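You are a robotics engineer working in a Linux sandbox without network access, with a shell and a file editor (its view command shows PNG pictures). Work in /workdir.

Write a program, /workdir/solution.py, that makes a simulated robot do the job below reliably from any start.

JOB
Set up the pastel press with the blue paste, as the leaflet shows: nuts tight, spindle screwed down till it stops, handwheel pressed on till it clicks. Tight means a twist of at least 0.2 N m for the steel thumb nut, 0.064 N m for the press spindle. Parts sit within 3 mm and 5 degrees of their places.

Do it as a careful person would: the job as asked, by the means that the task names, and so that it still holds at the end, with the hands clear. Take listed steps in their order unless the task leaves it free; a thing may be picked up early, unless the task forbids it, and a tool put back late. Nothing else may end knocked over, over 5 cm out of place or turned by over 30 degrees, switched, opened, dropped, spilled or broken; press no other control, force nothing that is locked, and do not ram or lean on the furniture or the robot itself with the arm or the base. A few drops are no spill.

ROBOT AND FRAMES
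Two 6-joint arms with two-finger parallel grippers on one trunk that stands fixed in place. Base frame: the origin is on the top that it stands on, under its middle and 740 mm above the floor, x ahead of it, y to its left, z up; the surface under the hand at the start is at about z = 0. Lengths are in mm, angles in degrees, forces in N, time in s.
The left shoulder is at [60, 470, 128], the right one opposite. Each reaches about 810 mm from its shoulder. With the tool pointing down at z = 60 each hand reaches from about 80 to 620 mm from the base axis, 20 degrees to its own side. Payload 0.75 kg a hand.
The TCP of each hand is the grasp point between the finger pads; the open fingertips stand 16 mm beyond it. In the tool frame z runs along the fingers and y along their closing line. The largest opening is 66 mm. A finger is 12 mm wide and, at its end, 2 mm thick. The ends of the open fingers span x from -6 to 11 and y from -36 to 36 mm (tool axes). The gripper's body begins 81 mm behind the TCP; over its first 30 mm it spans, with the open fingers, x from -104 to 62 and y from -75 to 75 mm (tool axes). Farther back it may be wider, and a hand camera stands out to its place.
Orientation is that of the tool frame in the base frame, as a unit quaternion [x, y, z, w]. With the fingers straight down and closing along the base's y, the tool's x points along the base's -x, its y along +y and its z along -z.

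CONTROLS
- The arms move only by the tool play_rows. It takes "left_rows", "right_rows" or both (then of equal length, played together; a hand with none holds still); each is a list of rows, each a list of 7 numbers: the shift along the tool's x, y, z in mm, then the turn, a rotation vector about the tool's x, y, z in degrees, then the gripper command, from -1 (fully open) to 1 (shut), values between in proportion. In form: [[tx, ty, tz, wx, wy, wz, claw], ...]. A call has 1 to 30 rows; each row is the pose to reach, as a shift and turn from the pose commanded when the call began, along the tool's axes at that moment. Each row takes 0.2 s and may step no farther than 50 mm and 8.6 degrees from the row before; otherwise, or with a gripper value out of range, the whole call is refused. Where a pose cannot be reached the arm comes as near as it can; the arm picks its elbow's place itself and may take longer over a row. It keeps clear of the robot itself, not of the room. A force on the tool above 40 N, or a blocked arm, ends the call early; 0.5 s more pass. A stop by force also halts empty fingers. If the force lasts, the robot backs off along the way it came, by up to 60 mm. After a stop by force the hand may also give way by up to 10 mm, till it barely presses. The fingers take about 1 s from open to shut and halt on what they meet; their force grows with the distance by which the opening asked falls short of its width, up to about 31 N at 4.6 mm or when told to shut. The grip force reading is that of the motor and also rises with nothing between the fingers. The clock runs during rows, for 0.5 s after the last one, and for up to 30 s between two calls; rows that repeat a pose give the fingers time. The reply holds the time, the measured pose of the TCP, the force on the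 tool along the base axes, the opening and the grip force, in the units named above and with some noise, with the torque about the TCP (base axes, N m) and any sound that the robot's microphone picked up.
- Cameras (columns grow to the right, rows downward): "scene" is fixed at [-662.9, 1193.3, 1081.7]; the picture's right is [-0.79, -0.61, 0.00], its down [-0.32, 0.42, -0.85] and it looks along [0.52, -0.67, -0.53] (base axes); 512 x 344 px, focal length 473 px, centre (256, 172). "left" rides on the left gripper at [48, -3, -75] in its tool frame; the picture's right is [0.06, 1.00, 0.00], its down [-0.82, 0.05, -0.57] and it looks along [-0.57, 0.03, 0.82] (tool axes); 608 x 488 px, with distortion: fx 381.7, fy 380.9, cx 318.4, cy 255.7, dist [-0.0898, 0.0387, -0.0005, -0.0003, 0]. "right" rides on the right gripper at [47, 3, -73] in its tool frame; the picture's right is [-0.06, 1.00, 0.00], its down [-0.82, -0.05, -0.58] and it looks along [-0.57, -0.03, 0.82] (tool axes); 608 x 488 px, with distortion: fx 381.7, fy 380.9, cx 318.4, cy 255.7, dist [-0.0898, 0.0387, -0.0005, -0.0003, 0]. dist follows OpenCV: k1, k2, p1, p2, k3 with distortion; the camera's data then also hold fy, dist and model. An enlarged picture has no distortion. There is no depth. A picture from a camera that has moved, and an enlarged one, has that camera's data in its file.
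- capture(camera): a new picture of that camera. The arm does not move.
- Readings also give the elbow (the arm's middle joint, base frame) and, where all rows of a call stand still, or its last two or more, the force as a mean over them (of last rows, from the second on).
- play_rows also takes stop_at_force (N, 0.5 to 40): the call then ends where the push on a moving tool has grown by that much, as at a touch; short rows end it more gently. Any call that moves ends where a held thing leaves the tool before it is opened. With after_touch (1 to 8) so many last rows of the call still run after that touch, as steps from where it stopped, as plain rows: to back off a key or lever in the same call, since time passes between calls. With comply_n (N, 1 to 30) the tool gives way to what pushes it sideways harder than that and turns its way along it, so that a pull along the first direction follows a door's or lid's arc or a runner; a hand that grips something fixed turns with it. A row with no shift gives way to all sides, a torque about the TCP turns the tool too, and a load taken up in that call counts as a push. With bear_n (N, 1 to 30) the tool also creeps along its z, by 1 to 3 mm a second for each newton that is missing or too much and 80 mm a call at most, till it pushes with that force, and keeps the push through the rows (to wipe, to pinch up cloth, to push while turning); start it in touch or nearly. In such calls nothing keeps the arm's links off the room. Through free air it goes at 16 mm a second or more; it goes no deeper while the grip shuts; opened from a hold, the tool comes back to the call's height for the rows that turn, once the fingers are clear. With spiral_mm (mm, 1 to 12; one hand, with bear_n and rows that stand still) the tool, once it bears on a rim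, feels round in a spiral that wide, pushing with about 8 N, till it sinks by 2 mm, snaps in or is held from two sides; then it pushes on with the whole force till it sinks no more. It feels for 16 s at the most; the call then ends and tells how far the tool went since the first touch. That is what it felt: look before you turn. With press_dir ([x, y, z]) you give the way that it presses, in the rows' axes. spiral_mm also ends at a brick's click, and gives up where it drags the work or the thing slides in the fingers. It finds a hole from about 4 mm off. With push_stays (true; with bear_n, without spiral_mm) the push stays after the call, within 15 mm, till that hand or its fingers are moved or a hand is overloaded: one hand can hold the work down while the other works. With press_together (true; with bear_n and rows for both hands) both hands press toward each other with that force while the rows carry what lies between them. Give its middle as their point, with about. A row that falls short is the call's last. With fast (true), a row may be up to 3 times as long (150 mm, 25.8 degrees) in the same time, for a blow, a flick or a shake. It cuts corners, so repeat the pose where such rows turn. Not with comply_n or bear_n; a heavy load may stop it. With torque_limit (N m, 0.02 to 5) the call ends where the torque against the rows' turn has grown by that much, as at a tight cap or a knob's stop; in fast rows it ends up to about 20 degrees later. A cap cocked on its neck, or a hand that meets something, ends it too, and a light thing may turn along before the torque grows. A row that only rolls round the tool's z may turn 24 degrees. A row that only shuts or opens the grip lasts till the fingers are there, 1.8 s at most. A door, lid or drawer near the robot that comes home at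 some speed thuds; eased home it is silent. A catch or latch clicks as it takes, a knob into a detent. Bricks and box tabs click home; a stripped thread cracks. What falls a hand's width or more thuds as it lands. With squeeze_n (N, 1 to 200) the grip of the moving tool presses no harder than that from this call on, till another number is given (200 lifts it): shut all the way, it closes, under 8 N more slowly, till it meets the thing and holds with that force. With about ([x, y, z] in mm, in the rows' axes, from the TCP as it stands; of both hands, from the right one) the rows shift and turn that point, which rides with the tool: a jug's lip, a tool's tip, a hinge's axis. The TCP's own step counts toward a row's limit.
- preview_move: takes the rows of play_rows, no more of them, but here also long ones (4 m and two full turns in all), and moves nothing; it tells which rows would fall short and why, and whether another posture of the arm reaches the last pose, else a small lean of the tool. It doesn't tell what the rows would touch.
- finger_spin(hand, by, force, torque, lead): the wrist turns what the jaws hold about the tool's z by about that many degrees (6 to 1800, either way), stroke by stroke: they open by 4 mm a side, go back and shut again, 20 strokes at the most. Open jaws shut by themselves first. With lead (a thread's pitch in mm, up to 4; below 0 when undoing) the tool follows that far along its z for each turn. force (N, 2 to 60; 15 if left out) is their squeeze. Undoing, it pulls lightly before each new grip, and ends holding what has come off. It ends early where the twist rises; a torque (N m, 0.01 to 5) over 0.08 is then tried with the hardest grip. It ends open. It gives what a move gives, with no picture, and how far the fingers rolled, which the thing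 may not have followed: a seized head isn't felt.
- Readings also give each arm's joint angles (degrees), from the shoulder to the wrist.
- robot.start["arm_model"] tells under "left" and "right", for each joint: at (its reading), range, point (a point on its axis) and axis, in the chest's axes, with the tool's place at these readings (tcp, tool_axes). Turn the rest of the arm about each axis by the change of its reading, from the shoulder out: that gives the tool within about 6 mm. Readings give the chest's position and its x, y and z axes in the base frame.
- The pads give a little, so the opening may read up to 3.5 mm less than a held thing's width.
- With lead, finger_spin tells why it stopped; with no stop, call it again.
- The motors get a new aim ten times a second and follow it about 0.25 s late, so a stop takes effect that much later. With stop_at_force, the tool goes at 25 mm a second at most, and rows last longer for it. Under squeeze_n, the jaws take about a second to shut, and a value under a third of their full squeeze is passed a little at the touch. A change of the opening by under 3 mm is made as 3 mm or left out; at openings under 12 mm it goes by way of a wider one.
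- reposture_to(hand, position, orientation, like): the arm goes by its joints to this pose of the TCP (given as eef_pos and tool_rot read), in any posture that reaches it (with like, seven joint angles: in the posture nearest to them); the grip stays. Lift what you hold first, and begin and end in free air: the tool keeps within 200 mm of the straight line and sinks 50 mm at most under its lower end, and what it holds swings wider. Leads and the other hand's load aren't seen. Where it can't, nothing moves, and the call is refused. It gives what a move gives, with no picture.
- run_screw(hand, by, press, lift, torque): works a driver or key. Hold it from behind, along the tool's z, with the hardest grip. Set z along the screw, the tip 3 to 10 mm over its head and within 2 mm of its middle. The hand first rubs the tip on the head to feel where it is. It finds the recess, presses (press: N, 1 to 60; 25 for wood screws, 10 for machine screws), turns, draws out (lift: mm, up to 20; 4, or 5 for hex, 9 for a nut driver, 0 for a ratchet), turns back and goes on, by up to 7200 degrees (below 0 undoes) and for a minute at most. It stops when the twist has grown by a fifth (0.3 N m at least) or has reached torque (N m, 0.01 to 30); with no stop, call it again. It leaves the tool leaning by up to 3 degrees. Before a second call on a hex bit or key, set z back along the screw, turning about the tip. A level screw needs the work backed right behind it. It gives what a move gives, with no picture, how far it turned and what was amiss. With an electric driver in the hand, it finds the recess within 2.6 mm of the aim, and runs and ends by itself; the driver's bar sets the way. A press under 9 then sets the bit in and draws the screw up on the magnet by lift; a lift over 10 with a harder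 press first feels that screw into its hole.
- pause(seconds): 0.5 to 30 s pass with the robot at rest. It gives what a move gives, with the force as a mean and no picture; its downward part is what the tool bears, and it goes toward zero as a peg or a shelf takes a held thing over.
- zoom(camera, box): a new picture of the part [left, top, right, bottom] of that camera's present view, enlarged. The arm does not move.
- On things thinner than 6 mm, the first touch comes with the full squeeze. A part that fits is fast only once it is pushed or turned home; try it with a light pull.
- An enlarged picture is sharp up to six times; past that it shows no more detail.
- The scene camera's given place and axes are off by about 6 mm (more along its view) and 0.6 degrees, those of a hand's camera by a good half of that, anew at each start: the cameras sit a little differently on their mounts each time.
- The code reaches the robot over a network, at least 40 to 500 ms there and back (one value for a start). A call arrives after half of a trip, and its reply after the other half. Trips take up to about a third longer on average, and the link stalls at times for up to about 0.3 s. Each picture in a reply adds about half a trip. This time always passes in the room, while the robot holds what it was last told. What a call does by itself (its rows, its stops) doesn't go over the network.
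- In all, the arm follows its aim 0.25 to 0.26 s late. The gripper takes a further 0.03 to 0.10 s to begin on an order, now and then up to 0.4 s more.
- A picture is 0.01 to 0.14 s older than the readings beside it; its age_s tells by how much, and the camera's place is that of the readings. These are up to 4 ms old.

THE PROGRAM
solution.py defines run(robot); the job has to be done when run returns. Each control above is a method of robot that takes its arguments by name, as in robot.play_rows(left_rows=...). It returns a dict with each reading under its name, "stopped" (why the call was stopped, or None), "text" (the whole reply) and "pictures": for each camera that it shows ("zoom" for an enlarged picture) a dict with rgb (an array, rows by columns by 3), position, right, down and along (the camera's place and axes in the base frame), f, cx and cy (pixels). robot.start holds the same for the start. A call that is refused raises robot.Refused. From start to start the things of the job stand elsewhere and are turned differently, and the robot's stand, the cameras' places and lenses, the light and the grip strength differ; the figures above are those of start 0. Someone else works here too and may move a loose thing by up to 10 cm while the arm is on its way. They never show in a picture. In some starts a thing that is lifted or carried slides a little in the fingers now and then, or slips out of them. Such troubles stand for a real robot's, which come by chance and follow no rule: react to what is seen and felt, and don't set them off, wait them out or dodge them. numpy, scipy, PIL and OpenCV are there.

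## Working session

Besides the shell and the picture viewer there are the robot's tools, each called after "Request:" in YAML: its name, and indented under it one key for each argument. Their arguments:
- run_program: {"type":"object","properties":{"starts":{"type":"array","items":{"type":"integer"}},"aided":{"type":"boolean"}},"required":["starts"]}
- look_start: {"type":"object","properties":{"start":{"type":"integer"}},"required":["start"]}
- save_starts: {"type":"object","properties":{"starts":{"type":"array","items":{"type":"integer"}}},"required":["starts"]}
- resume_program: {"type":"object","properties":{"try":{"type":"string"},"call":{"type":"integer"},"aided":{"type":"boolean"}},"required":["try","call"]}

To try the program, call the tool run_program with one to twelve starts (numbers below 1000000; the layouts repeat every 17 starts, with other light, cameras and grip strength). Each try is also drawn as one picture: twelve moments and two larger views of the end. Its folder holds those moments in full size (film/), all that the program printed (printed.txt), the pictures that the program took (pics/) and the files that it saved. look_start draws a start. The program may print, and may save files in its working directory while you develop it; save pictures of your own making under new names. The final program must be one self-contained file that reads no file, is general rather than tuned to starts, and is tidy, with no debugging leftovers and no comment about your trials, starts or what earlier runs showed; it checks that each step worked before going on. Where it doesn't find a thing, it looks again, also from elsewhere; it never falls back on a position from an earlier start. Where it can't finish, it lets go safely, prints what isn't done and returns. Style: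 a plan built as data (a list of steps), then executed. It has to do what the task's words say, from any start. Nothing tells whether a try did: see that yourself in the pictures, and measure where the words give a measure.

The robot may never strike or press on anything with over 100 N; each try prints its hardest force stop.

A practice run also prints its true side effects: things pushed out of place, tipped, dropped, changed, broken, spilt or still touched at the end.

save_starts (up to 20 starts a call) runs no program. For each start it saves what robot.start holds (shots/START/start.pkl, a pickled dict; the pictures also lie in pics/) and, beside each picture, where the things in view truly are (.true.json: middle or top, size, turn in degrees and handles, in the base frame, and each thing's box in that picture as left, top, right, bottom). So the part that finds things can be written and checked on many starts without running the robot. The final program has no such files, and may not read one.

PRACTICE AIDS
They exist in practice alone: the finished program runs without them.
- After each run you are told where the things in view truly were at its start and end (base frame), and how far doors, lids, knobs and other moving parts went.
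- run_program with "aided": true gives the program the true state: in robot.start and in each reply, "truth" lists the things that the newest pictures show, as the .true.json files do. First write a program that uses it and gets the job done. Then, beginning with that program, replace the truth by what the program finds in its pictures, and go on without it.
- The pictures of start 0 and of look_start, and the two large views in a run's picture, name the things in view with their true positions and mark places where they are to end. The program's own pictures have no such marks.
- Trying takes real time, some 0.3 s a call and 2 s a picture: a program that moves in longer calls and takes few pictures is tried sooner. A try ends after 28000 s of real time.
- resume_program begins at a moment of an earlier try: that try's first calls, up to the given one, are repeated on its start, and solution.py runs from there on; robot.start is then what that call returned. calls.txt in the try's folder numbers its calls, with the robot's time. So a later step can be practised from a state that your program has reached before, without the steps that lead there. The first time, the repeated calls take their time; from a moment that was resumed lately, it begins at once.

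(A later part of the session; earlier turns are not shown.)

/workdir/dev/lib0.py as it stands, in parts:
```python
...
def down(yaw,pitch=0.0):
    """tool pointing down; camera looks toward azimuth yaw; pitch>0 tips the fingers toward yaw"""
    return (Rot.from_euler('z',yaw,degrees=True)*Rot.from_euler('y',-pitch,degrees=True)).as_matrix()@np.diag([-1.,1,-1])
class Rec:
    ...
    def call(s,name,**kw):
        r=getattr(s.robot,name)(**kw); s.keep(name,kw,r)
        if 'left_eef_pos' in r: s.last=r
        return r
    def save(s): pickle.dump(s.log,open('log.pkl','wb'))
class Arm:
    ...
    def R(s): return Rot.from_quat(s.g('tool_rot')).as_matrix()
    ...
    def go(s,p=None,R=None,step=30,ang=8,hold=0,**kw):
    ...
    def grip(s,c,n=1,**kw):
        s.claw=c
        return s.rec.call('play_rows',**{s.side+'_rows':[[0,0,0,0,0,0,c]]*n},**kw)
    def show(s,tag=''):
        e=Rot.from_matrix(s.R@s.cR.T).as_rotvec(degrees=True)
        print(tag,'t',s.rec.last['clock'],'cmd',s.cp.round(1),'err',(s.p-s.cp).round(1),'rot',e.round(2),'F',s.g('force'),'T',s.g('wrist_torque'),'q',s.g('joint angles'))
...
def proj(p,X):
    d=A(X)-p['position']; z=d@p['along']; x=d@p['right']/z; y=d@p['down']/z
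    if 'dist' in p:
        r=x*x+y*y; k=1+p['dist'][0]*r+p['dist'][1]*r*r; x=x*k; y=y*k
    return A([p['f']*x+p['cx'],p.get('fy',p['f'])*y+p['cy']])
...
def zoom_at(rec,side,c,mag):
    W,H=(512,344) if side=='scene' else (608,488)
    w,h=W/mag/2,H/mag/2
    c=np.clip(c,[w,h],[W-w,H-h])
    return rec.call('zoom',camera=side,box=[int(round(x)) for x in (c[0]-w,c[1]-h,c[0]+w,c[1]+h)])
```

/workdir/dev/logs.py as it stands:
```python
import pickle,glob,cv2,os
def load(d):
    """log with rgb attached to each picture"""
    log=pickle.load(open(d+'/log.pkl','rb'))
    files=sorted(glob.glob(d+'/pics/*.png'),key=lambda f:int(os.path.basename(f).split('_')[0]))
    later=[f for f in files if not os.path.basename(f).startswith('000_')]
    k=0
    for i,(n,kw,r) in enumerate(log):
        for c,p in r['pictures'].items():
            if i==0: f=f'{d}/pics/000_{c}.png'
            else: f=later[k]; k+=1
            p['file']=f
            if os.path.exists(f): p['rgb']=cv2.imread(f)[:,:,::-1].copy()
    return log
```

```bash
cd /workdir; cat > dev/vis0.py <<'E'
import numpy as np, cv2
from scipy.spatial.transform import Rotation as Rot
def A(x): return np.array(x,float)
def pose(R=None,p=(0,0,0)):
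    T=np.eye(4); T[:3,3]=p
    if R is not None: T[:3,:3]=R
    return T
def inv(T): return pose(T[:3,:3].T,-T[:3,:3].T@T[:3,3])
def rot(w): return cv2.Rodrigues(np.radians(A(w)))[0]
def rotvec(R): return Rot.from_matrix(R[:3,:3]).as_rotvec(degrees=True)
def twist(x): return pose(rot(x[3:6]),x[:3])
def untwist(T): return np.r_[T[:3,3],rotvec(T)]
def apply(T,P): return A(P)@T[:3,:3].T+T[:3,3]
class View:
    def __init__(s,pic):
        s.rgb=pic['rgb']; s.f=A([pic['f'],pic.get('fy',pic['f'])]); s.c=A([pic['cx'],pic['cy']])-0.5
        s.k=A(pic.get('dist',np.zeros(5)))
        s.read=pose(np.c_[pic['right'],pic['down'],pic['along']],pic['position'])
        u,_,v=np.linalg.svd(s.read[:3,:3]); s.read[:3,:3]=u@v
        s.lab=cv2.cvtColor(cv2.GaussianBlur(s.rgb.astype(np.float32)/255,(0,0),0.7),cv2.COLOR_RGB2Lab)
        s.h,s.w=s.rgb.shape[:2]; s.free=np.ones((s.h,s.w),bool)
    def project(s,P):
        xy=P[...,:2]/np.maximum(P[...,2:],1.0); r=np.minimum((xy**2).sum(-1,keepdims=True),2.0)
        x,y=xy[...,:1],xy[...,1:]; k=s.k
        d=xy*(1+k[0]*r+k[1]*r*r)+np.concatenate([2*k[2]*x*y+k[3]*(r+2*x*x),k[2]*(r+2*y*y)+2*k[3]*x*y],-1)
        return d*s.f+s.c
    def rays(s,uv):
        K=A([[s.f[0],0,s.c[0]],[0,s.f[1],s.c[1]],[0,0,1]])
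        xy=cv2.undistortPoints(A(uv).reshape(-1,1,2),K,s.k).reshape(-1,2)
        return np.c_[xy,np.ones(len(xy))]
    def inside(s,uv,m=3):
        ok=(uv[:,0]>m)&(uv[:,0]<s.w-1-m)&(uv[:,1]>m)&(uv[:,1]<s.h-1-m)
        ok[ok]=s.free[uv[ok,1].astype(int),uv[ok,0].astype(int)]
        return ok
    def edges(s,uv,n,reach,keep=3):
        steps=np.arange(-reach-2,reach+2.1); t=n[:,::-1]*[1,-1]
        prof=0
        for o in(-1.5,0,1.5):
            q=(uv[:,None]+steps[None,:,None]*n[:,None]+o*t[:,None]).astype(np.float32)
            prof=prof+cv2.remap(s.lab,q[...,0],q[...,1],cv2.INTER_LINEAR,borderMode=cv2.BORDER_REPLICATE)/3
        g=np.linalg.norm(prof[:,2:]-prof[:,:-2],axis=-1)
        a,b,c=g[:,:-2],g[:,1:-1],g[:,2:]
        peak=np.where((b>=a)&(b>c),b,0); off=steps[2:-2]+np.clip(0.5*(a-c)/np.minimum(a-2*b+c,-1e-6),-.5,.5)
        i=np.argsort(-peak,1)[:,:keep]
        return np.take_along_axis(off,i,1),np.take_along_axis(peak,i,1)
# solids: ('box',x0,x1,y0,y1,z0,z1) ('cyl',x,y,r,z0,z1) ('ring',x,y,r,z)
def line(a,b,step):
    a,b=A(a),A(b); L=np.linalg.norm(b-a); n=max(1,int(L/step)); f=(np.arange(n)+.5)/n
    return a+f[:,None]*(b-a),np.tile((b-a)/L,(n,1))
def circle(x,y,r,z,n):
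    a=np.arange(n)*2*np.pi/n; return np.c_[x+r*np.cos(a),y+r*np.sin(a),np.full(n,z)],np.c_[-np.sin(a),np.cos(a),np.zeros(n)]
def hidden(solids,P,eye,eps=0.3):
    D=eye-P; D=np.where(np.abs(D)<1e-9,1e-9,D); out=np.zeros(len(P),bool)
    for s in solids:
        if s[0]=='box':
            lo=(A(s[1::2])+eps-P)/D; hi=(A(s[2::2])-eps-P)/D
            t0=np.minimum(lo,hi).max(1); t1=np.maximum(lo,hi).min(1)
        elif s[0]=='cyl':
            q=P[:,:2]-s[1:3]; a=(D[:,:2]**2).sum(1); b=(q*D[:,:2]).sum(1); disc=b*b-a*((q*q).sum(1)-(s[3]-eps)**2)
            root=np.sqrt(np.maximum(disc,0)); lo=(s[4]+eps-P[:,2])/D[:,2]; hi=(s[5]-eps-P[:,2])/D[:,2]
            t0=np.maximum((-b-root)/a,np.minimum(lo,hi)); t1=np.minimum((-b+root)/a,np.maximum(lo,hi))
        else: continue
        out|=(t1>np.maximum(t0,0))&(t0<1)
    return out
E
cat > dev/fitpress.py <<'E'
import sys,pickle
sys.path.insert(0,'dev')
from vis0 import *
from logs import load
names='front back pw pz bd bw bz bl py pr sh top sr hr sf sb sy scr pd pwid'.split()
D0=A([90,50,95,6,40,75,48,38,58,8,156,184,4,11.5,79,39,84,4.5,38,73])
def model(D,eye):
    g=type('g',(),dict(zip(names,D))); E=[]
    def L(a,b,n): 
        a,b=A(a),A(b); f=(np.arange(n)+.5)/n; E.append((a+f[:,None]*(b-a),np.tile((b-a)/np.linalg.norm(b-a),(n,1))))
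    solids=[('box',-g.front,g.back,-g.pw,g.pw,0,g.pz),('box',-g.bd,g.bd,-g.bw,g.bw,g.bl,g.bz),('box',-g.pd,g.pd,-g.pwid,g.pwid,0,g.bl+1)]
    for (x0,x1,y,z0,z1,sil) in((-g.front,g.back,g.pw,0,g.pz,1),(-g.bd,g.bd,g.bw,g.bl,g.bz,0)):
        c=[(x0,-y),(x1,-y),(x1,y),(x0,y)]
        for i in range(4):
            a,b=A(c[i]),A(c[(i+1)%4]); t=(b-a)/np.linalg.norm(b-a); n=A([t[1],-t[0]]); a=a+3*t; b=b-3*t
            if sil:
                h=(eye[:2]-a)@n; rr=1.5; z=rr if h>-rr else z1-rr
                m=A([eye[2],-h]); m/=np.linalg.norm(m); o=np.r_[n*rr*(m[0]-1),z+rr*m[1]]
                L(np.r_[a,0]+o,np.r_[b,0]+o,30)
            else: L(np.r_[a,z1],np.r_[b,z1],24)
    for y in(-g.py,g.py):
        for r,z0,z1,n in((g.pr,g.bz,g.sh,24),(g.sr,g.sh,g.top-3,6)):
            solids.append(('cyl',0,y,r,z0,z1))
            d=eye[:2]-[0,y]; a=np.arctan2(d[1],d[0]); b=np.arccos(min(1,r/np.linalg.norm(d)))
            for s in(a+b,a-b): L([r*np.cos(s),y+r*np.sin(s),z0],[r*np.cos(s),y+r*np.sin(s),z1],n)
        E.append(circle(0,y,g.pr,g.sh,20))
    E.append(circle(0,0,g.hr,g.bz,24))
    for x in(-g.sf,g.sb):
        for y in(-g.sy,g.sy): E.append(circle(x,y,g.scr,g.pz+.3,10))
    return np.vstack([e[0] for e in E]),np.vstack([e[1] for e in E]),solids
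def green(v): return (v.lab[...,1]<-3.5)&(v.lab[...,2]<9)&(v.lab[...,0]<60)
def match(v,T,D,reach):
    eye=T[:3,3]; P,t,so=model(D,eye); Ti=inv(T); uv=v.project(apply(Ti,P)); d=v.project(apply(Ti,P+.1*t))-uv
    ok=v.inside(uv)&~hidden(so,P,eye)&(apply(Ti,P)[:,2]>20)
    n=d[:,::-1]*[1,-1]; n/=np.linalg.norm(n,axis=1)[:,None]+1e-12
    off,st=v.edges(uv[ok],n[ok],reach)
    sc=np.minimum(st,12)*np.exp(-.5*(off/(reach*.7))**2); j=sc.argmax(1); k=np.arange(len(j)); off=off[k,j]; st=st[k,j]
    return ok,uv[ok]+off[:,None]*n[ok],n[ok],np.clip((st-1.5)/6,0,1)
def resid(v,T,D,m):
    P=model(D,T[:3,3])[0][m[0]]; return ((v.project(apply(inv(T),P))-m[1])*m[2]).sum(1)
def jac(f,n,h=1e-3):
    r=f(np.zeros(n)); return r,np.stack([(f(np.eye(n)[i]*h)-r)/h for i in range(n)],1)
def fit(v,T,D,reaches=(14,10,7,5,3,2,2)):
    for reach in reaches:
        m=match(v,T,D,reach); P=model(D,T[:3,3])[0][m[0]]
        r,J=jac(lambda x:((v.project(apply(inv(T@twist(x)),P))-m[1])*m[2]).sum(1),6); x=np.zeros(6)
        for it in range(6):
            w=m[3]/(1+((r+J@x)/(reach/5))**2)**2; H=J.T@(w[:,None]*J)+np.diag([.01]*3+[.3]*3)*reach**2/4; x=-np.linalg.solve(H,J.T@(w*r))
        T=T@twist(x)
    e=r+J@x
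    return T,((np.abs(e)<.8)&(m[3]>.2)).mean(),len(e),np.sqrt(np.diag(np.linalg.inv(H)))*.5
def coarse(v,T,D):
    G=green(v).astype(np.float32); G=(2*G-1)*v.free; M=np.zeros((v.h+200,v.w+200),np.float32)
    for s in model(D,T[:3,3])[2][:3]:
        c=A([[x,y,z] for x in s[1:3] for y in s[3:5] for z in s[5:7]]); cv2.fillConvexPoly(M,cv2.convexHull((v.project(apply(inv(T),c))+100).astype(np.int32)),1)
    S=cv2.matchTemplate(M,G.astype(np.float32),cv2.TM_CCORR); y,x=np.unravel_index(S.argmax(),S.shape)
    u=v.project(apply(inv(T),[[-20,0,20]])); a,b=v.rays(u)[0],v.rays(u+[100-x,100-y])[0]
    return T@pose(Rot.align_vectors([a],[b])[0].as_matrix())
def prep(pic):
    v=View(pic); dark=((v.lab[...,0]<24)&(np.abs(v.lab[...,1])<3)).astype(np.uint8)
    dark[:170]=0; dark=cv2.morphologyEx(dark,cv2.MORPH_OPEN,np.ones((5,5))); n,l=cv2.connectedComponents(dark)
    keep=np.isin(l,[x for x in np.unique(l[-1]) if x]); v.free=cv2.dilate(keep.astype(np.uint8),np.ones((11,11)))==0
    return v
if __name__=='__main__':
    log=load('runs/006_start0'); TP=pose(None,[260,-101.4,0]); out=[]
    for n,kw,r in log[1:]:
        if 'left_eef_pos' in r: last=r
        if n=='capture':
            c=kw['camera']; v=prep(r['pictures'][c]); T=coarse(v,inv(TP)@v.read,D0); T=coarse(v,T,D0)
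            T,q,N,sd=fit(v,T,D0); out.append([c,v,T,q,last])
    print([round(o[3],2) for o in out])
    D=D0.copy()
    for it in range(5):
        H=np.eye(len(D))*1e-2; b=np.zeros(len(D)); H[5,5]=1e6
        for o in out:
            o[2],o[3],N,sd=fit(o[1],o[2],D,(3,2))
            if o[3]<.5: continue
            m=match(o[1],o[2],D,2); r,J=jac(lambda x:resid(o[1],o[2]@twist(x[:6]),D+x[6:],m),6+len(D))
            w=m[3]/(1+(r/.6)**2); h=J.T@(w[:,None]*J); g=J.T@(w*r); K=h[6:,:6]@np.linalg.inv(h[:6,:6])
            H+=h[6:,6:]-K@h[:6,6:]; b+=g[6:]-K@g[:6]
        D-=np.linalg.solve(H,b)
    print(dict(zip(names,D.round(2).tolist()))); print([round(float(o[3]),2) for o in out])
    pickle.dump([(c,v.read,T,q,last) for c,v,T,q,last in out],open('tmp/poses0.pkl','wb'))
E
time python3 dev/fitpress.py | sed 's/np.float64//g'
```

```text
[(0.21), (0.75), (0.18), (0.36), (0.32), (0.19), (0.31), (0.31), (0.78), (0.32), (0.25), (0.2), (0.2), (0.18), (0.14), (0.39), (0.36), (0.11), (0.24), (0.17), (0.19), (0.22), (0.26), (0.32), (0.33), (0.21), (0.75), (0.75), (0.31), (0.75), (0.81), (0.85), (0.77), (0.78), (0.8), (0.75), (0.38), (0.74), (0.76), (0.79), (0.35), (0.67), (0.73), (0.75), (0.74), (0.72), (0.82), (0.72), (0.21), (0.75), (0.83), (0.31), (0.34)]
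{'front': 89.81, 'back': 49.93, 'pw': 94.92, 'pz': 7.97, 'bd': 40.04, 'bw': 75.0, 'bz': 49.65, 'bl': 38.0, 'py': 58.1, 'pr': 7.87, 'sh': 155.99, 'top': 183.99, 'sr': 3.75, 'hr': 11.4, 'sf': 77.95, 'sb': 38.52, 'sy': 84.17, 'scr': 4.08, 'pd': 38.0, 'pwid': 73.0}
[0.24, 0.8, 0.24, 0.39, 0.33, 0.23, 0.34, 0.31, 0.89, 0.29, 0.24, 0.24, 0.17, 0.19, 0.14, 0.83, 0.36, 0.12, 0.25, 0.21, 0.21, 0.23, 0.28, 0.37, 0.89, 0.2, 0.88, 0.83, 0.32, 0.89, 0.91, 0.91, 0.89, 0.9, 0.87, 0.88, 0.4, 0.86, 0.89, 0.87, 0.42, 0.73, 0.87, 0.85, 0.87, 0.85, 0.71, 0.88, 0.2, 0.87, 0.9, 0.3, 0.45]
real	0m12.531s
user	0m11.829s
sys	0m1.008s
```

```bash
cd /workdir; python3 - <<'E'
import re
s=open('dev/fitpress.py').read()
s=s.replace("D0=A([90,50,95,6,40,75,48,38,58,8,156,184,4,11.5,79,39,84,4.5,38,73])","D0=A([90,50,95,8,40,75,50,40,58,8,156,184,3.8,11.4,78,38.5,84,4.3,38,73])")
s=s.replace("""T=coarse(v,inv(TP)@v.read,D0); T=coarse(v,T,D0)
            T,q,N,sd=fit(v,T,D0); out""","""best=None
            for roll in (0,4,-4,8,-8):
                T=coarse(v,inv(TP)@v.read@twist(A([0,0,0,0,0,roll])),D0); T=coarse(v,T,D0); f=fit(v,T,D0,(20,14,14,10,7,5,3,2,2))
                if best is None or f[1]>best[1]: best=f
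                if best[1]>.75: break
            T,q,N,sd=best; out""")
open('dev/fitpress.py','w').write(s)
E
python3 dev/fitpress.py | tail -2; python3 - <<'E'
import sys,pickle
sys.path.insert(0,'/workdir/dev')
from vis0 import *
np.set_printoptions(suppress=True,linewidth=200,precision=1)
for c,Rd,T,q,l in pickle.load(open('/workdir/tmp/poses0.pkl','rb')):
    if q<.7: continue
    T=pose(None,[260,-101.4,0])@T
    tool=pose(Rot.from_quat(l[c+'_tool_rot']).as_matrix(),l[c+'_eef_pos']); M=inv(tool)@Rd
    tt=T@inv(M)
    print(c[0],A(l[c+'_joint angles'])[[0,1,3,4,5,6]],'tool',untwist(inv(tool)@tt),'base',tt[:3,3]-tool[:3,3],rotvec(tt@inv(tool)))
E
```

```text
{'front': 89.99, 'back': 50.08, 'pw': 95.13, 'pz': 7.81, 'bd': 40.04, 'bw': 75.0, 'bz': 49.49, 'bl': 40.0, 'py': 58.13, 'pr': 7.9, 'sh': 156.02, 'top': 183.99, 'sr': 3.78, 'hr': 11.42, 'sf': 78.07, 'sb': 38.47, 'sy': 84.2, 'scr': 4.13, 'pd': 38.0, 'pwid': 73.0}
[0.74, 0.79, 0.83, 0.79, 0.83, 0.85, 0.81, 0.89, 0.88, 0.91, 0.78, 0.78, 0.81, 0.87, 0.82, 0.82, 0.87, 0.9, 0.83, 0.78, 0.8, 0.84, 0.86, 0.91, 0.89, 0.81, 0.88, 0.83, 0.85, 0.88, 0.91, 0.93, 0.88, 0.9, 0.87, 0.87, 0.85, 0.86, 0.89, 0.86, 0.84, 0.73, 0.87, 0.85, 0.87, 0.86, 0.83, 0.87, 0.88, 0.87, 0.9, 0.85, 0.92]
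r [ 52.8  30.2  23.9  20.8 123.8  83.2] tool [  9.2  -6.8 -14.7  -1.9   3.6  -8. ] base [-7.2 -6.4 15.9] [4.7 1.3 7.5]
r [65.6 -1.6 82.2 -2.3 98.1 24.7] tool [ 12.8   1.6 -10.6  -4.2   0.9  -6.2] base [-11.3  -7.2  10.1] [2.3 3.4 6.4]
r [ 59.1  23.2  48.   11.  111.7  74.4] tool [ 10.3  -5.1 -13.2  -2.4   3.7  -7.2] base [-8.6 -3.5 14.8] [4.3 2.9 6.7]
r [ 68.3   9.1  56.5   2.3 118.4  28.9] tool [ 12.6   0.  -11.   -3.8   1.1  -7.6] base [-8.9 -7.5 11.9] [2.6 3.7 7.3]
r [ 64.1  14.5  47.6   5.9 121.   42.6] tool [ 12.3  -2.2 -11.6  -3.5   1.9  -7.8] base [-9.1 -6.9 12.7] [3.2 3.2 7.5]
r [  45.9   16.1   65.6    5.8   98.6 -119.5] tool [  2.3   1.2 -11.9   3.3  -2.5  -6.3] base [ 2.9 -2.5 11.5] [4.3 1.2 6.1]
r [ 62.    4.6  64.8   0.  109.    4.7] tool [ 11.3   2.1 -11.1  -4.   -0.5  -7. ] base [-8.1 -8.7 10.8] [2.5 2.9 7.1]
r [ 58.3  19.1  45.1  -0.2 117.3   7.9] tool [ 11.5  -0.  -10.8  -3.9  -0.3  -7.6] base [-7.2 -8.6 11.1] [2.8 3.  7.5]
r [ 56.9 -23.6  96.3   3.2  97.5 -27.3] tool [  7.1   6.9 -11.7  -2.8  -2.6  -6.3] base [-8.  -8.4 10. ] [2.5 1.4 6.7]
r [ 52.3   6.9  74.9  -1.1 100.3 -15.2] tool [  9.8   3.  -10.6  -3.7  -1.9  -6.5] base [-6.4 -7.5 10.9] [3.2 2.9 6.3]
r [ 45.7  19.5  52.3  23.6 116.1  77.3] tool [ 10.3  -5.8 -15.   -2.5   3.8  -7.7] base [-5.4 -3.7 17.9] [6.4 1.5 6. ]
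r [ 78.1  26.6  27.3   0.2 125.3 111.4] tool [  7.2  -7.9 -11.6   0.2   3.9  -7.9] base [-10.4  -2.8  11.6] [2.  3.2 8. ]
r [ 52.7  27.5  26.1   0.4 125.8 -56.7] tool [  8.9   3.  -10.5  -0.9  -3.2  -7.9] base [ 0.2 -9.5 10.4] [2.7 1.8 7.9]
r [ 75.9  13.7  57.1  -6.  107.5  63.4] tool [ 12.8  -3.3 -11.2  -2.7   3.3  -6.8] base [-13.   -5.6   9.9] [1.3 3.7 7. ]
r [ 62.9  26.2  40.4 -10.5 115.9 -84.7] tool [ 5.1  3.8 -8.7  0.6 -3.5 -7.3] base [ 0.7 -5.   9.6] [1.7 3.3 7.3]
r [ 68.3  22.3  53.4  -0.9 105.8  88.2] tool [  9.4  -5.9 -11.4  -1.3   4.4  -6.7] base [-10.9  -2.   11.4] [2.7 3.8 6.6]
r [ 48.    8.6  67.4  -1.8 105.2 -67. ] tool [ 6.7  3.3 -9.9 -0.5 -4.  -6.7] base [-0.3 -7.1 10.2] [3.3 2.4 6.7]
r [ 44.3  10.8  67.4   2.4 100.1 -64.6] tool [  6.8   3.  -11.2  -0.6  -4.   -6.4] base [-0.5 -8.  10.8] [3.6 1.6 6.5]
r [ 62.6  14.5  66.8  -3.6  99.5 -72.9] tool [ 4.   4.2 -9.8 -0.1 -3.9 -6.3] base [-0.6 -5.4 10. ] [2.4 3.1 6.3]
r [ 54.3  14.6  65.    7.6 106.4  53. ] tool [ 11.3  -3.  -12.1  -3.5   2.8  -7. ] base [-9.  -3.4 13.8] [4.5 3.1 6.3]
r [ 58.2  24.7  40.5  11.4 113.4 107. ] tool [  7.5  -6.5 -13.8  -0.2   4.4  -7.3] base [-7.9 -1.  15.1] [4.2 2.2 7.1]
r [56.   2.6 85.   1.7 89.4 -1.3] tool [  9.9   3.3 -11.5  -4.   -1.   -5.7] base [-8.2 -7.3 11.1] [3.  2.5 5.9]
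r [ 74.7   6.8  68.7  -8.7 103.3  91.6] tool [ 11.1  -6.8 -10.8  -1.    4.4  -6.6] base [-14.1  -2.6   8.8] [1.3 4.  6.8]
r [ 49.3   2.4  68.2   0.4 108.6 -39.2] tool [  9.1   3.6 -10.2  -2.3  -3.3  -6.9] base [-3.9 -9.2 10. ] [3.3 2.1 7. ]
r [ 27.4  -9.6  97.4  18.9  89.5 -85.4] tool [  3.5   0.6 -14.1   1.2  -4.   -5.8] base [ 2.2 -7.6 12.1] [ 4.7 -1.3  5.1]
r [ 66.   27.1  35.6 -11.9 116.7 -73.8] tool [ 6.1  3.8 -9.  -0.2 -3.6 -7.3] base [-0.  -6.3  9.6] [1.2 3.2 7.4]
l [ 50.2  32.7  37.1  17.9 106.1 -73.9] tool [ 0.4 -1.9  0.2  0.3 -2.9 -4. ] base [-1.3  1.4 -0.3] [-1.3  2.9  3.8]
l [ 67.8  24.1  38.1   0.8 114.9  -2.5] tool [ 3.1 -5.   2.9  2.7 -0.5 -3.7] base [-5.7  1.2 -3. ] [-1.4  2.5  3.5]
l [70.4  8.1 79.4  0.4 81.2  2.6] tool [ 4.1 -5.6  2.7  2.8 -0.3 -5.3] base [-6.6  1.1 -3.4] [-1.6  3.4  4.7]
l [ 41.2  15.1  64.3  21.8  93.3 -79.7] tool [-0.7 -0.7 -0.3 -0.1 -2.9 -4.6] base [-0.9 -0.1  0.5] [-1.8  3.2  4.1]
l [63.9 11.2 68.5  2.3 85.1  7.7] tool [ 4.4 -4.8  2.3  2.9 -0.1 -5.1] base [-6.2  0.3 -2.9] [-2.1  3.5  4.2]
l [ 67.6  27.3  48.5  -0.2  90.3 -17.2] tool [ 2.7 -4.3  2.5  2.6 -1.2 -4.8] base [-4.2  1.6 -3.4] [-1.8  3.5  4. ]
l [ 54.1  21.7  52.   11.7  97.4 -66.4] tool [-0.4 -2.1  1.   0.8 -2.8 -4.5] base [-2.1  0.6 -1. ] [-1.6  3.2  4. ]
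l [ 68.6  23.8  52.9   1.7  94.6 -32. ] tool [ 1.2 -4.6  2.6  2.2 -1.8 -4.7] base [-4.2  1.6 -3.1] [-1.4  3.2  4.2]
l [ 62.8  24.   47.    6.6  98.  -26. ] tool [ 1.7 -4.3  1.9  2.4 -1.7 -4.5] base [-4.4  1.3 -2.2] [-1.6  3.3  3.9]
l [ 42.3  20.1  59.7  21.4  95.2 -80.1] tool [-0.4 -0.7 -0.4 -0.1 -3.  -4.5] base [-0.7  0.2  0.5] [-1.6  3.1  4.2]
l [ 52.4  11.3  74.1  13.7  80.2 -60.6] tool [-0.4 -2.1  0.7  0.9 -2.6 -5.4] base [-2.2  0.2 -0.7] [-1.8  3.5  4.5]
l [76.2  0.7 82.3 -6.2 82.4 15.2] tool [ 5.7 -6.1  3.   2.7  0.4 -5.2] base [-7.5  1.1 -4.7] [-1.8  3.6  4.3]
l [ 51.7  35.9  36.7  18.3 106.  -84.5] tool [ 0.1 -1.   0.3 -0.2 -2.9 -4.1] base [-0.7  0.8 -0.3] [-1.   2.9  4. ]
l [ 68.4  30.8  25.5  -0.2 118.3  10.6] tool [ 3.9 -4.4  2.8  2.6  0.  -3.5] base [-5.7  0.7 -3.1] [-1.5  2.5  3.3]
l [66.   0.7 85.5  3.  77.6 -3.1] tool [ 3.5 -5.7  2.4  2.7 -0.6 -5.5] base [-6.4  0.4 -3.1] [-1.9  3.7  4.5]
l [ 73.2  44.3  17.8  -5.9 108.2  22.9] tool [ 4.5 -3.4  3.8  2.7  0.7 -4. ] base [-4.9  0.5 -4.7] [-1.8  2.9  3.4]
l [69.9  7.1 71.9  0.2 88.4  7.4] tool [ 4.8 -6.2  2.7  2.8 -0.1 -4.9] base [-7.5  0.7 -3.5] [-1.7  3.4  4.2]
l [ 75.7  27.7  36.1  -1.1 112.8  19.5] tool [ 4.9 -4.8  3.5  2.7  0.5 -3.7] base [-6.6  1.1 -3.8] [-1.3  2.7  3.6]
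l [ 48.6  41.7  18.8  16.5 113.7 -77.9] tool [ 1.  -1.4 -0.3  0.  -2.7 -3.8] base [-0.3  1.7 -0. ] [-1.4  2.8  3.4]
l [ 74.6  22.9  48.6  -1.  106.4  34.9] tool [ 6.5 -4.3  3.5  2.6  1.2 -4. ] base [-7.6  0.6 -3.8] [-1.4  2.7  3.9]
l [ 54.3  26.1  54.   16.7  90.  -78.7] tool [-0.3 -0.8  0.6  0.1 -2.8 -4.9] base [-0.9  0.2 -0.5] [-1.3  3.4  4.2]
l [61.1  0.9 83.5  2.8 79.   9.4] tool [ 4.4 -4.9  2.3  2.8 -0.1 -5.4] base [-6.3 -0.4 -2.9] [-2.3  3.5  4.4]
l [ 61.2   4.2  84.   11.5  72.2 -30. ] tool [ 1.  -4.   1.4  2.  -1.8 -5.8] base [-4.   0.4 -1.7] [-1.8  4.   4.6]
l [77.8 20.8 56.5 -5.2 96.8 24.7] tool [ 6.  -5.   4.   2.8  0.8 -4.5] base [-7.1  1.3 -4.9] [-1.5  3.   4.1]
l [ 64.2  15.3  60.7   5.1  96.3 -47.1] tool [ 0.1 -3.9  2.2  1.7 -2.4 -4.5] base [-3.7  1.2 -2.4] [-1.4  3.2  4.1]
l [ 58.1  11.4  78.7  14.   78.3 -60.1] tool [-0.6 -2.3  1.2  0.9 -2.6 -5.5] base [-2.4  0.1 -1. ] [-1.4  3.6  4.8]
r [ 89.1  15.4 102.2 -35.4  70.8 111.8] tool [ 12.3 -10.2  -7.4   0.9   4.3  -4.3] base [-15.7  -8.   -0.7] [-2.5  4.7  3.1]
```

```bash
cd /workdir; cat > dev/kin0.py <<'E'
from vis0 import *
SG={'left':-1,'right':1}
LINK=A([[0,0,0],[0,0,0],[60,0,300],[0,0,200],[0,0,100],[0,0,104.8]]); TIP=95.0
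def axes(side): s=SG[side]; return A([[0,0,s],[0,1,0],[0,1,0],[0,0,s],[0,1,0],[0,0,s]])
def chain(side,q):
    T=pose(None,[60,-470*SG[side],128]); out=[]
    for l,a,x in zip(LINK,axes(side),q):
        T=T@pose(rot(a*x),l); out.append(T)
    out.append(T@pose(None,[0,0,TIP])); return out
def fk(side,q): return chain(side,q)[-1]
def joints(side,T,q):
    q=A(q).copy()
    for i in range(3):
        C=chain(side,q); ax=[c[:3,:3]@a for c,a in zip(C,axes(side))]
        J=np.stack([np.r_[np.radians(np.cross(a,C[-1][:3,3]-c[:3,3])),a] for c,a in zip(C,ax)],1)
        q+=np.linalg.solve(J,np.r_[T[:3,3]-C[-1][:3,3],rotvec(T@inv(C[-1]))])
    return q
E
cat > dev/fiterr.py <<'E'
import sys,pickle
sys.path.insert(0,'/workdir/dev')
from kin0 import *
from scipy.optimize import least_squares
np.set_printoptions(suppress=True,linewidth=200,precision=2)
data=[];Ms={'left':[],'right':[]};dq=[]
for c,Rd,T,q,l in pickle.load(open('/workdir/tmp/poses0.pkl','rb')):
    tool=pose(Rot.from_quat(l[c+'_tool_rot']).as_matrix(),l[c+'_eef_pos']); Ms[c].append(untwist(inv(tool)@Rd))
    dq.append(untwist(inv(tool)@fk(c,A(l[c+'_joint angles'])[[0,1,3,4,5,6]])))
print('fk',np.mean(dq,0),np.std(dq,0))
M={c:twist(np.mean(m,0)) for c,m in Ms.items()}
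for c in M: print(np.mean(Ms[c],0),np.std(Ms[c],0))
for c,Rd,T,q,l in pickle.load(open('/workdir/tmp/poses0.pkl','rb')):
    q0=A(l[c+'_joint angles'])[[0,1,3,4,5,6]]; data.append((c,joints(c,Rd@inv(M[c]),q0),T))
MASS=[(1,[20,0,200],.79),(2,[0,0,105],.32),(3,[0,0,50],.41),(4,[0,0,45],.12),(5,[0,0,0],.8)]
def tau(c,q):
    C=chain(c,q); t=np.zeros(6)
    for i in range(6):
        a=C[i][:3,:3]@axes(c)[i]
        for j,p,m in MASS:
            if j>=i: t[i]+=a@np.cross(apply(C[j],p)-C[i][:3,3],[0,0,-9.81e-3*m])
    return t
taus=[tau(c,q) for c,q,T in data]
def run(comp,base,show=False):
    def res(x,raw=False):
        P=pose(rot([0,0,x[2]]),[260+x[0],-101.4+x[1],0]); r=[]
        for (c,q,T),t in zip(data,taus):
            y=x[3:27] if c=='left' else x[27:]
            S=pose(None,[60,-470*SG[c],0])
            Tm=S@twist(y[18:24]*base)@inv(S)@fk(c,q+y[:6]+comp*y[12:18]*t)@M[c]@twist(y[6:12])
            e=untwist(inv(P)@Tm@inv(T)); r.append(e)
        r=A(r)
        if raw: return r
        return np.r_[(r/[.3,.3,.5,.1,.1,.1]).ravel(),x[:3]/10,(x[3:].reshape(2,-1)/A([3]*6+[3]*3+[.4]*3+[2]*6+[5]*3+[1]*3)).ravel()]
    s=least_squares(res,np.zeros(51),loss='soft_l1',max_nfev=12); r=res(s.x,True)
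    print('comp',comp,'base',base,'cost',s.cost,'press',s.x[:3],'rms',r.std(0)); print(s.x[3:27].reshape(4,6)); print(s.x[27:].reshape(4,6))
    if show:
        for d,e in zip(data,r): print(d[0][0],d[1].round(0),e)
run(0,0); run(1,0); run(1,1)
E
python3 dev/fiterr.py
```

```text
fk [-0.15  0.11  0.25  0.02  0.04  0.01] [0.26 0.36 0.28 0.07 0.06 0.08]
[ 47.93  -2.85 -74.59 -28.08 -26.53  83.74] [0.16 0.17 0.16 0.05 0.05 0.05]
[ 46.69   2.87 -73.14 -26.82 -28.58  90.33] [0.19 0.22 0.18 0.06 0.05 0.05]
comp 0 base 0 cost 721.7707311337529 press [-0.1   0.23 -1.55] rms [2.16 1.59 0.93 0.35 0.34 0.22]
[[-1.03 -0.14  0.64  3.07 -0.66  1.28]
 [ 0.24 -0.96 -0.54  0.17  0.58 -1.3 ]
 [-0.   -0.   -0.   -0.    0.   -0.  ]
 [ 0.   -0.   -0.   -0.   -0.   -0.  ]]
[[-1.5  -1.56 -0.14  4.14  0.48 -3.02]
 [-0.5  -0.46 -0.77  0.91  1.31 -2.14]
 [ 0.    0.    0.    0.    0.    0.  ]
 [ 0.    0.    0.    0.    0.    0.  ]]
comp 1 base 0 cost 716.7441120548824 press [-0.25  0.21 -1.5 ] rms [1.85 1.72 1.06 0.45 0.41 0.19]
[[-1.06 -0.33  0.16  3.08 -0.65  1.08]
 [ 0.29 -0.69 -0.4   0.2   0.52 -1.19]
 [-0.    0.03  0.13 -0.06 -0.24  0.  ]
 [ 0.    0.    0.    0.    0.   -0.  ]]
[[-1.36 -0.93 -0.04  4.12  0.65 -2.86]
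 [-0.35 -0.25 -0.53  1.08  1.29 -2.15]
 [-0.   -0.06 -0.13  0.47 -0.09  0.  ]
 [ 0.    0.    0.    0.    0.    0.  ]]
comp 1 base 1 cost 1177.625595555287 press [ 0.02  0.13 -1.77] rms [2.44 2.35 2.5  0.69 0.44 0.4 ]
[[-0.19  0.02  0.11  2.23 -0.87  0.93]
 [ 0.14 -0.37 -0.09  0.37  0.59 -0.84]
 [-0.    0.01  0.17  0.01 -0.24 -0.  ]
 [-0.06  0.12 -0.17 -0.68  0.8   0.19]]
[[ 0.26 -0.45  0.02  2.34  0.4  -1.96]
 [-0.08 -0.22 -0.25  1.11  1.19 -1.44]
 [-0.   -0.04 -0.14  0.14 -0.04  0.  ]
 [ 0.04 -0.24  0.04  1.5   1.13  0.25]]
```

```bash
cd /workdir; sed -i "s/loss='soft_l1',max_nfev=12/method='lm',max_nfev=500/; s/^run(0,0); run(1,0); run(1,1)/run(0,0); run(1,0,True); run(1,1)/" dev/fiterr.py; time python3 dev/fiterr.py | tail -n +4
```

```text
comp 0 base 0 cost 193.70526213396784 press [ 4.48  3.66 -0.14] rms [0.52 0.31 0.46 0.08 0.08 0.07]
[[-1.38 -0.35  0.52  2.92 -0.43  3.33]
 [ 0.27 -5.74 -0.64 -0.13 -0.13 -0.17]
 [ 0.    0.    0.    0.    0.    0.  ]
 [ 0.    0.    0.    0.    0.    0.  ]]
[[ -1.6   -0.31  -0.03   4.17  -0.53  -6.94]
 [ -1.48  -0.02 -10.65   0.32   0.07  -0.08]
 [  0.     0.     0.     0.     0.     0.  ]
 [  0.     0.     0.     0.     0.     0.  ]]
comp 1 base 0 cost 156.56538125594716 press [ 2.6   4.41 -0.04] rms [0.42 0.26 0.4  0.09 0.09 0.06]
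[[-1.32 -1.17  1.01  3.06 -0.37  3.5 ]
 [-0.45 -6.36  0.66 -0.22 -0.03 -0.09]
 [ 0.    0.06 -0.03  0.95  0.18  0.  ]
 [ 0.    0.    0.    0.    0.    0.  ]]
[[ -1.34  -0.63   0.28   4.17  -0.6   -6.81]
 [ -1.34   0.   -10.56   0.33   0.07  -0.08]
 [  0.     0.03  -0.04   0.12   0.32   0.  ]
 [  0.     0.     0.     0.     0.     0.  ]]
r [ 53.  30.  24.  21. 124.  83.] [ 0.48 -0.24  0.08 -0.1  -0.2   0.07]
r [66. -2. 82. -2. 98. 25.] [-0.33 -0.07  0.36 -0.01 -0.02 -0.07]
r [ 59.  23.  48.  11. 112.  74.] [-0.15  0.09  0.07 -0.03 -0.08  0.  ]
r [ 68.   9.  57.   2. 118.  29.] [-0.18 -0.04 -0.06  0.05 -0.03 -0.01]
r [ 64.  14.  48.   6. 121.  43.] [-0.04  0.13  0.01  0.07 -0.05 -0.  ]
r [  46.   16.   66.    6.   99. -119.] [-0.27  0.17  0.43 -0.15  0.1  -0.03]
r [ 62.   4.  65.  -0. 109.   5.] [-0.23 -0.13  0.07 -0.03 -0.07 -0.06]
r [ 58.  19.  45.  -0. 117.   8.] [ 0.35 -0.01  0.01 -0.02 -0.07 -0.05]
r [ 57. -24.  96.   3.  97. -27.] [-0.5   0.11  0.03 -0.    0.01 -0.06]
r [ 52.   7.  75.  -1. 100. -15.] [-0.06  0.26 -0.11 -0.03 -0.04 -0.12]
r [ 46.  19.  53.  24. 116.  77.] [-0.17  0.21 -0.28 -0.11 -0.14 -0.04]
r [ 78.  27.  27.   0. 126. 111.] [ 0.74  0.45  0.2  -0.08 -0.06  0.07]
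r [ 53.  28.  26.   0. 126. -57.] [ 0.3  -0.65  0.18 -0.17 -0.03  0.17]
r [ 76.  14.  57.  -6. 108.  63.] [-0.05 -0.25 -0.36  0.02  0.05 -0.  ]
r [ 63.  26.  40. -10. 116. -85.] [ 0.34  0.2   0.09 -0.08  0.07  0.05]
r [ 68.  22.  53.  -1. 106.  88.] [-0.27  0.19  0.11 -0.04 -0.07 -0.01]
r [ 48.   9.  67.  -2. 105. -67.] [-0.43  0.43 -0.01 -0.14 -0.11 -0.03]
r [ 44.  11.  67.   2. 100. -64.] [-0.33  0.45  0.1  -0.14 -0.04 -0.07]
r [ 63.  14.  67.  -4. 100. -73.] [ 0.28  0.01  0.39 -0.06 -0.01  0.01]
r [ 54.  14.  65.   8. 106.  53.] [-0.13  0.18  0.04 -0.03 -0.11 -0.11]
r [ 58.  25.  41.  11. 113. 107.] [ 0.12 -0.13 -0.01 -0.05 -0.14  0.  ]
r [56.  2. 85.  2. 89. -1.] [ 0.07 -0.19  0.13  0.02 -0.05 -0.1 ]
r [ 75.   7.  69.  -9. 103.  92.] [-0.27 -0.04 -0.17 -0.05 -0.02 -0.1 ]
r [ 49.   2.  68.   0. 109. -39.] [-0.38  0.26  0.22 -0.22 -0.06 -0.01]
r [ 27. -10.  97.  19.  89. -85.] [ 0.15  0.8  -0.17 -0.15 -0.19 -0.06]
r [ 66.  27.  35. -12. 117. -74.] [ 0.97 -0.2   0.06 -0.11 -0.04  0.1 ]
l [ 50.  33.  37.  18. 106. -74.] [ 0.28 -0.32 -0.39  0.01  0.09  0.05]
l [ 68.  24.  38.   1. 115.  -2.] [-0.22  0.22  0.73 -0.    0.07 -0.02]
l [70.  8. 80.  0. 81.  3.] [-0.26 -0.18  0.25 -0.02  0.03  0.04]
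l [ 41.  15.  64.  22.  93. -80.] [-0.94  0.11 -1.14 -0.01 -0.07  0.06]
l [64. 11. 69.  2. 85.  8.] [-0.36  0.23 -0.18  0.12 -0.08  0.05]
l [ 68.  27.  49.  -0.  90. -17.] [ 0.49 -0.21  0.08  0.02  0.08  0.02]
l [ 54.  22.  52.  12.  97. -66.] [ 0.16  0.06 -0.2  -0.08  0.05  0.06]
l [ 69.  24.  53.   2.  94. -32.] [ 0.57 -0.27  0.44 -0.09  0.15 -0.01]
l [ 63.  24.  47.   7.  98. -26.] [ 0.59  0.09  0.12  0.   -0.02  0.02]
l [ 42.  20.  60.  21.  95. -80.] [-0.84  0.13 -1.06  0.01 -0.03  0.08]
l [ 52.  11.  74.  14.  80. -61.] [-0.54  0.01 -0.52 -0.12 -0.02 -0.03]
l [76.  1. 82. -6. 82. 15.] [-0.12 -0.2  -0.11 -0.05  0.06  0.1 ]
l [ 52.  36.  37.  18. 106. -85.] [ 0.56 -0.24 -0.24 -0.02  0.11  0.01]
l [ 68.  31.  26.  -0. 118.  11.] [-0.12  0.42  0.47  0.1   0.08 -0.05]
l [66.  1. 86.  3. 78. -3.] [-0.21 -0.14  0.15 -0.04 -0.07  0.07]
l [ 73.  44.  18.  -6. 108.  23.] [ 0.5  -0.31  0.73  0.25  0.08 -0.04]
l [70.  7. 72.  0. 88.  7.] [-0.01 -0.    0.1   0.02  0.06  0.05]
l [ 76.  28.  36.  -1. 113.  20.] [ 0.51 -0.04  0.93  0.12  0.07 -0.01]
l [ 49.  41.  20.  16. 113. -78.] [-0.16 -0.12 -0.8   0.04  0.14 -0.02]
l [ 75.  23.  49.  -1. 106.  35.] [ 0.01 -0.26  0.8   0.16  0.1   0.  ]
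l [ 54.  26.  54.  17.  90. -79.] [ 0.65  0.1  -0.28 -0.04  0.06  0.01]
l [61.  1. 84.  3. 79.  9.] [-1.11  0.08 -0.33  0.06 -0.1   0.11]
l [ 61.   4.  84.  12.  72. -30.] [ 0.29 -0.1  -0.19 -0.05 -0.18 -0.01]
l [78. 21. 57. -5. 97. 25.] [ 0.09 -0.16  0.74  0.13  0.14  0.04]
l [ 64.  15.  61.   5.  96. -47.] [ 0.14 -0.18  0.36 -0.12  0.06  0.04]
l [ 58.  11.  79.  14.  78. -60.] [ 0.06 -0.14  0.03 -0.17 -0.04 -0.05]
r [ 89.  15. 102. -35.  71. 112.] [-0.04 -0.56 -0.31 -0.06  0.13 -0.1 ]
comp 1 base 1 cost 53.50101755424485 press [1.46 1.76 0.08] rms [0.2  0.17 0.2  0.04 0.04 0.05]
[[-0.88  0.31 -0.06  3.1  -0.75  3.94]
 [ 0.22 -3.64 -0.28  0.01 -0.15 -0.2 ]
 [ 0.   -0.01  0.07 -0.08 -0.15  0.  ]
 [-0.06  3.88  0.17 -0.03 -0.37  0.1 ]]
[[-0.93  0.19  0.01  4.06 -0.67 -6.66]
 [-0.79 -0.2  -9.63  0.37  0.03 -0.11]
 [ 0.    0.   -0.04  0.18  0.23  0.  ]
 [-0.31 -4.33  1.4   0.4  -0.02 -0.1 ]]
real	0m22.969s
user	0m23.083s
sys	0m0.064s
```

```bash
cd /workdir; cat > dev/scenepress.py <<'E'
import sys,pickle,json
sys.path.insert(0,'dev')
from fitpress import *
from scipy.optimize import minimize
out={}
for s in range(17):
    st=pickle.load(open(f'shots/{s}/start.pkl','rb')); v=View(st['pictures']['scene'])
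    rgb=cv2.GaussianBlur(v.rgb.astype(np.float32),(0,0),.7)+4; g=np.log(rgb[...,1]/rgb[...,0]); b=np.log(rgb[...,2]/rgb[...,1])
    G=((g>.1)&(b<.1)&(b>-.3)).astype(np.float32); W=G*1.4-.4
    def score(x):
        T=inv(v.read)@pose(rot([0,0,x[2]]),[x[0],x[1],0]); M=np.zeros((v.h,v.w),np.uint8)
        for so in model(D0,A([500.,0,500]))[2][:3] if 0 else SO:
            c=A([[x,y,z] for x in so[1:3] for y in so[3:5] for z in so[5:7]]); cv2.fillConvexPoly(M,cv2.convexHull((v.project(apply(T,c))*16).astype(np.int32)),255,cv2.LINE_AA,4)
        return -(M*W).sum()/255
    SO=model(D0,A([500.,0,500]))[2][:3]
    x=min(((x,y,0) for x in range(180,460,20) for y in range(-200,200,20)),key=score)
    r=minimize(score,x,method='Nelder-Mead',options=dict(initial_simplex=A(x)+np.r_[np.zeros((1,3)),np.eye(3)*10]))
    x=r.x; out[s]=x; print(s,x.round(0),'dL',round(np.hypot(x[0]-60,x[1]-470)),'dR',round(np.hypot(x[0]-60,x[1]+470)))
pickle.dump(out,open('tmp/press.pkl','wb'))
E
python3 dev/scenepress.py; rm -f tmp/a.png; python3 - <<'E'
import pickle,cv2,numpy as np
ims=[]
for s in [1,2,3,4,5,8,10,13,14,16]:
    st=pickle.load(open(f'/workdir/shots/{s}/start.pkl','rb'))
    for c in('left','right'):
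        im=cv2.resize(st['pictures'][c]['rgb'][:,:,::-1],None,fx=.55,fy=.55,interpolation=cv2.INTER_AREA); cv2.putText(im,str(s)+c[0],(5,20),0,0.6,(0,0,255),2); ims.append(im)
cv2.imwrite('/workdir/tmp/a.png',np.vstack([np.hstack(ims[i*5:i*5+5]) for i in range(4)]))
E
```

```text
0 [ 266. -110.    8.] dL 616 dR 415
1 [303. -47.   4.] dL 571 dR 488
2 [356. -84.   5.] dL 628 dR 486
3 [312. -66.   2.] dL 593 dR 476
4 [298. -55.   0.] dL 577 dR 478
5 [304.   3.   1.] dL 527 dR 532
6 [368.  99.   0.] dL 482 dR 647
7 [ 263. -164.    5.] dL 665 dR 367
8 [265.  47.  -3.] dL 470 dR 556
9 [285. -55.   1.] dL 571 dR 472
10 [274. -84.  -4.] dL 594 dR 441
11 [310.  45.  -1.] dL 493 dR 572
12 [352.   5.  -1.] dL 549 dR 558
13 [317. -51.  -2.] dL 581 dR 492
14 [ 371. -131.    1.] dL 677 dR 460
15 [268. -11.   1.] dL 524 dR 504
16 [308. -59.   3.] dL 584 dR 480
```

View /workdir/tmp/a.png

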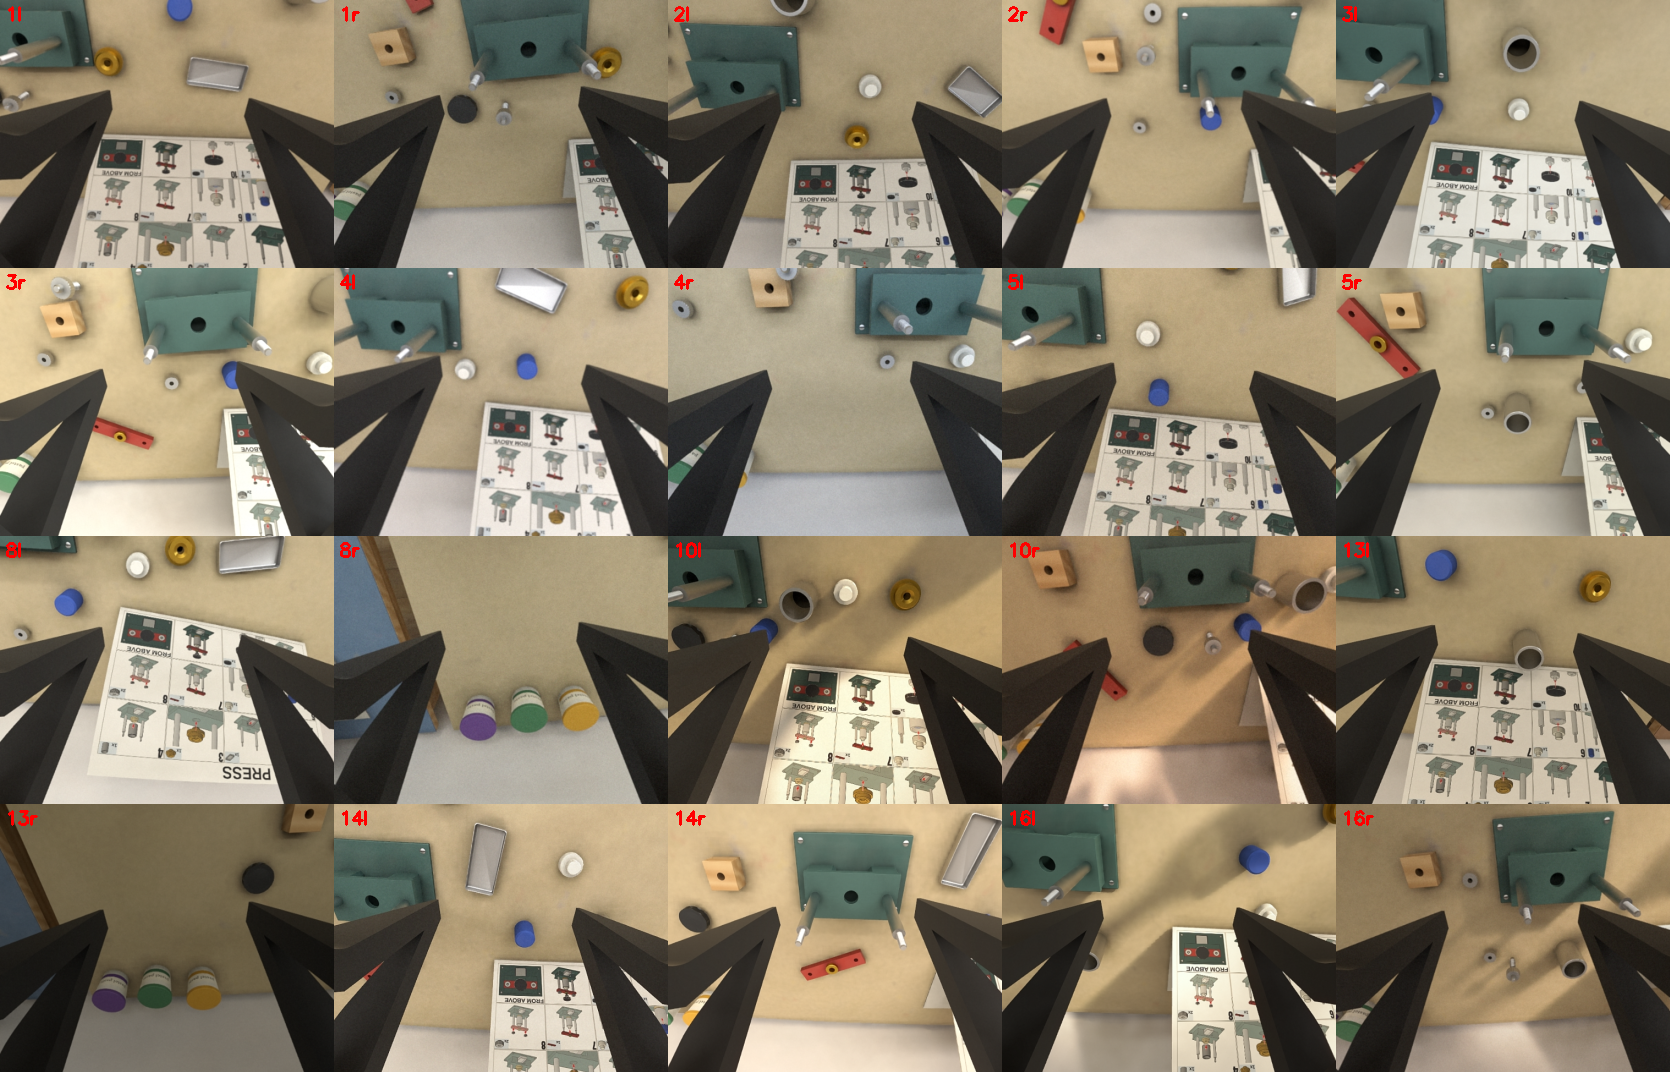

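```bash
cd /workdir; cat > solution.py <<'E'
import sys,os
sys.path.insert(0,'/workdir/dev')
from lib0 import *
def run(robot):
    rec=Rec(robot); R=Arm(rec,'right'); L=Arm(rec,'left')
    sc=robot.start['pictures']['scene']
    def shot(a):
        zoom_at(rec,'scene',proj(sc,a.p-90*a.R[:,2]),3.3)
    try:
        L.go([250,650,250],down(40),step=45)
        for c in (-1,-.5,0,.5,1,-1):
            for a in (L,R):
                a.grip(c); print(a.side,c,a.g('width'),a.g('finger_force')); rec.call('capture',camera=a.side)
        p=A([280,-40,330]); v=p-sc['position']; v/=np.linalg.norm(v)
        h=np.cross(v,[0,0,1]); h/=np.linalg.norm(h); dn=np.cross(v,h)
        R.go([250,-250,300],np.c_[-v,np.cross(dn,-v),dn] if 0 else down(60,45))
        z=-h
        R.go([400,-150,330],np.c_[dn,np.cross(z,dn),z],hold=2); R.show(); shot(R)
        R.go([400,-150,330],np.c_[-v,np.cross(z,-v),z],hold=2); R.show(); shot(R)
        R.grip(1); shot(R); R.grip(-1)
        R.go([400,-150,330],np.c_[dn,np.cross(z,dn),z])
        R.go([200,0,450],np.c_[dn,np.cross(-v,dn),-v],hold=2); R.show(); shot(R)
    finally: rec.save()
E
```

```text
(no output)
```

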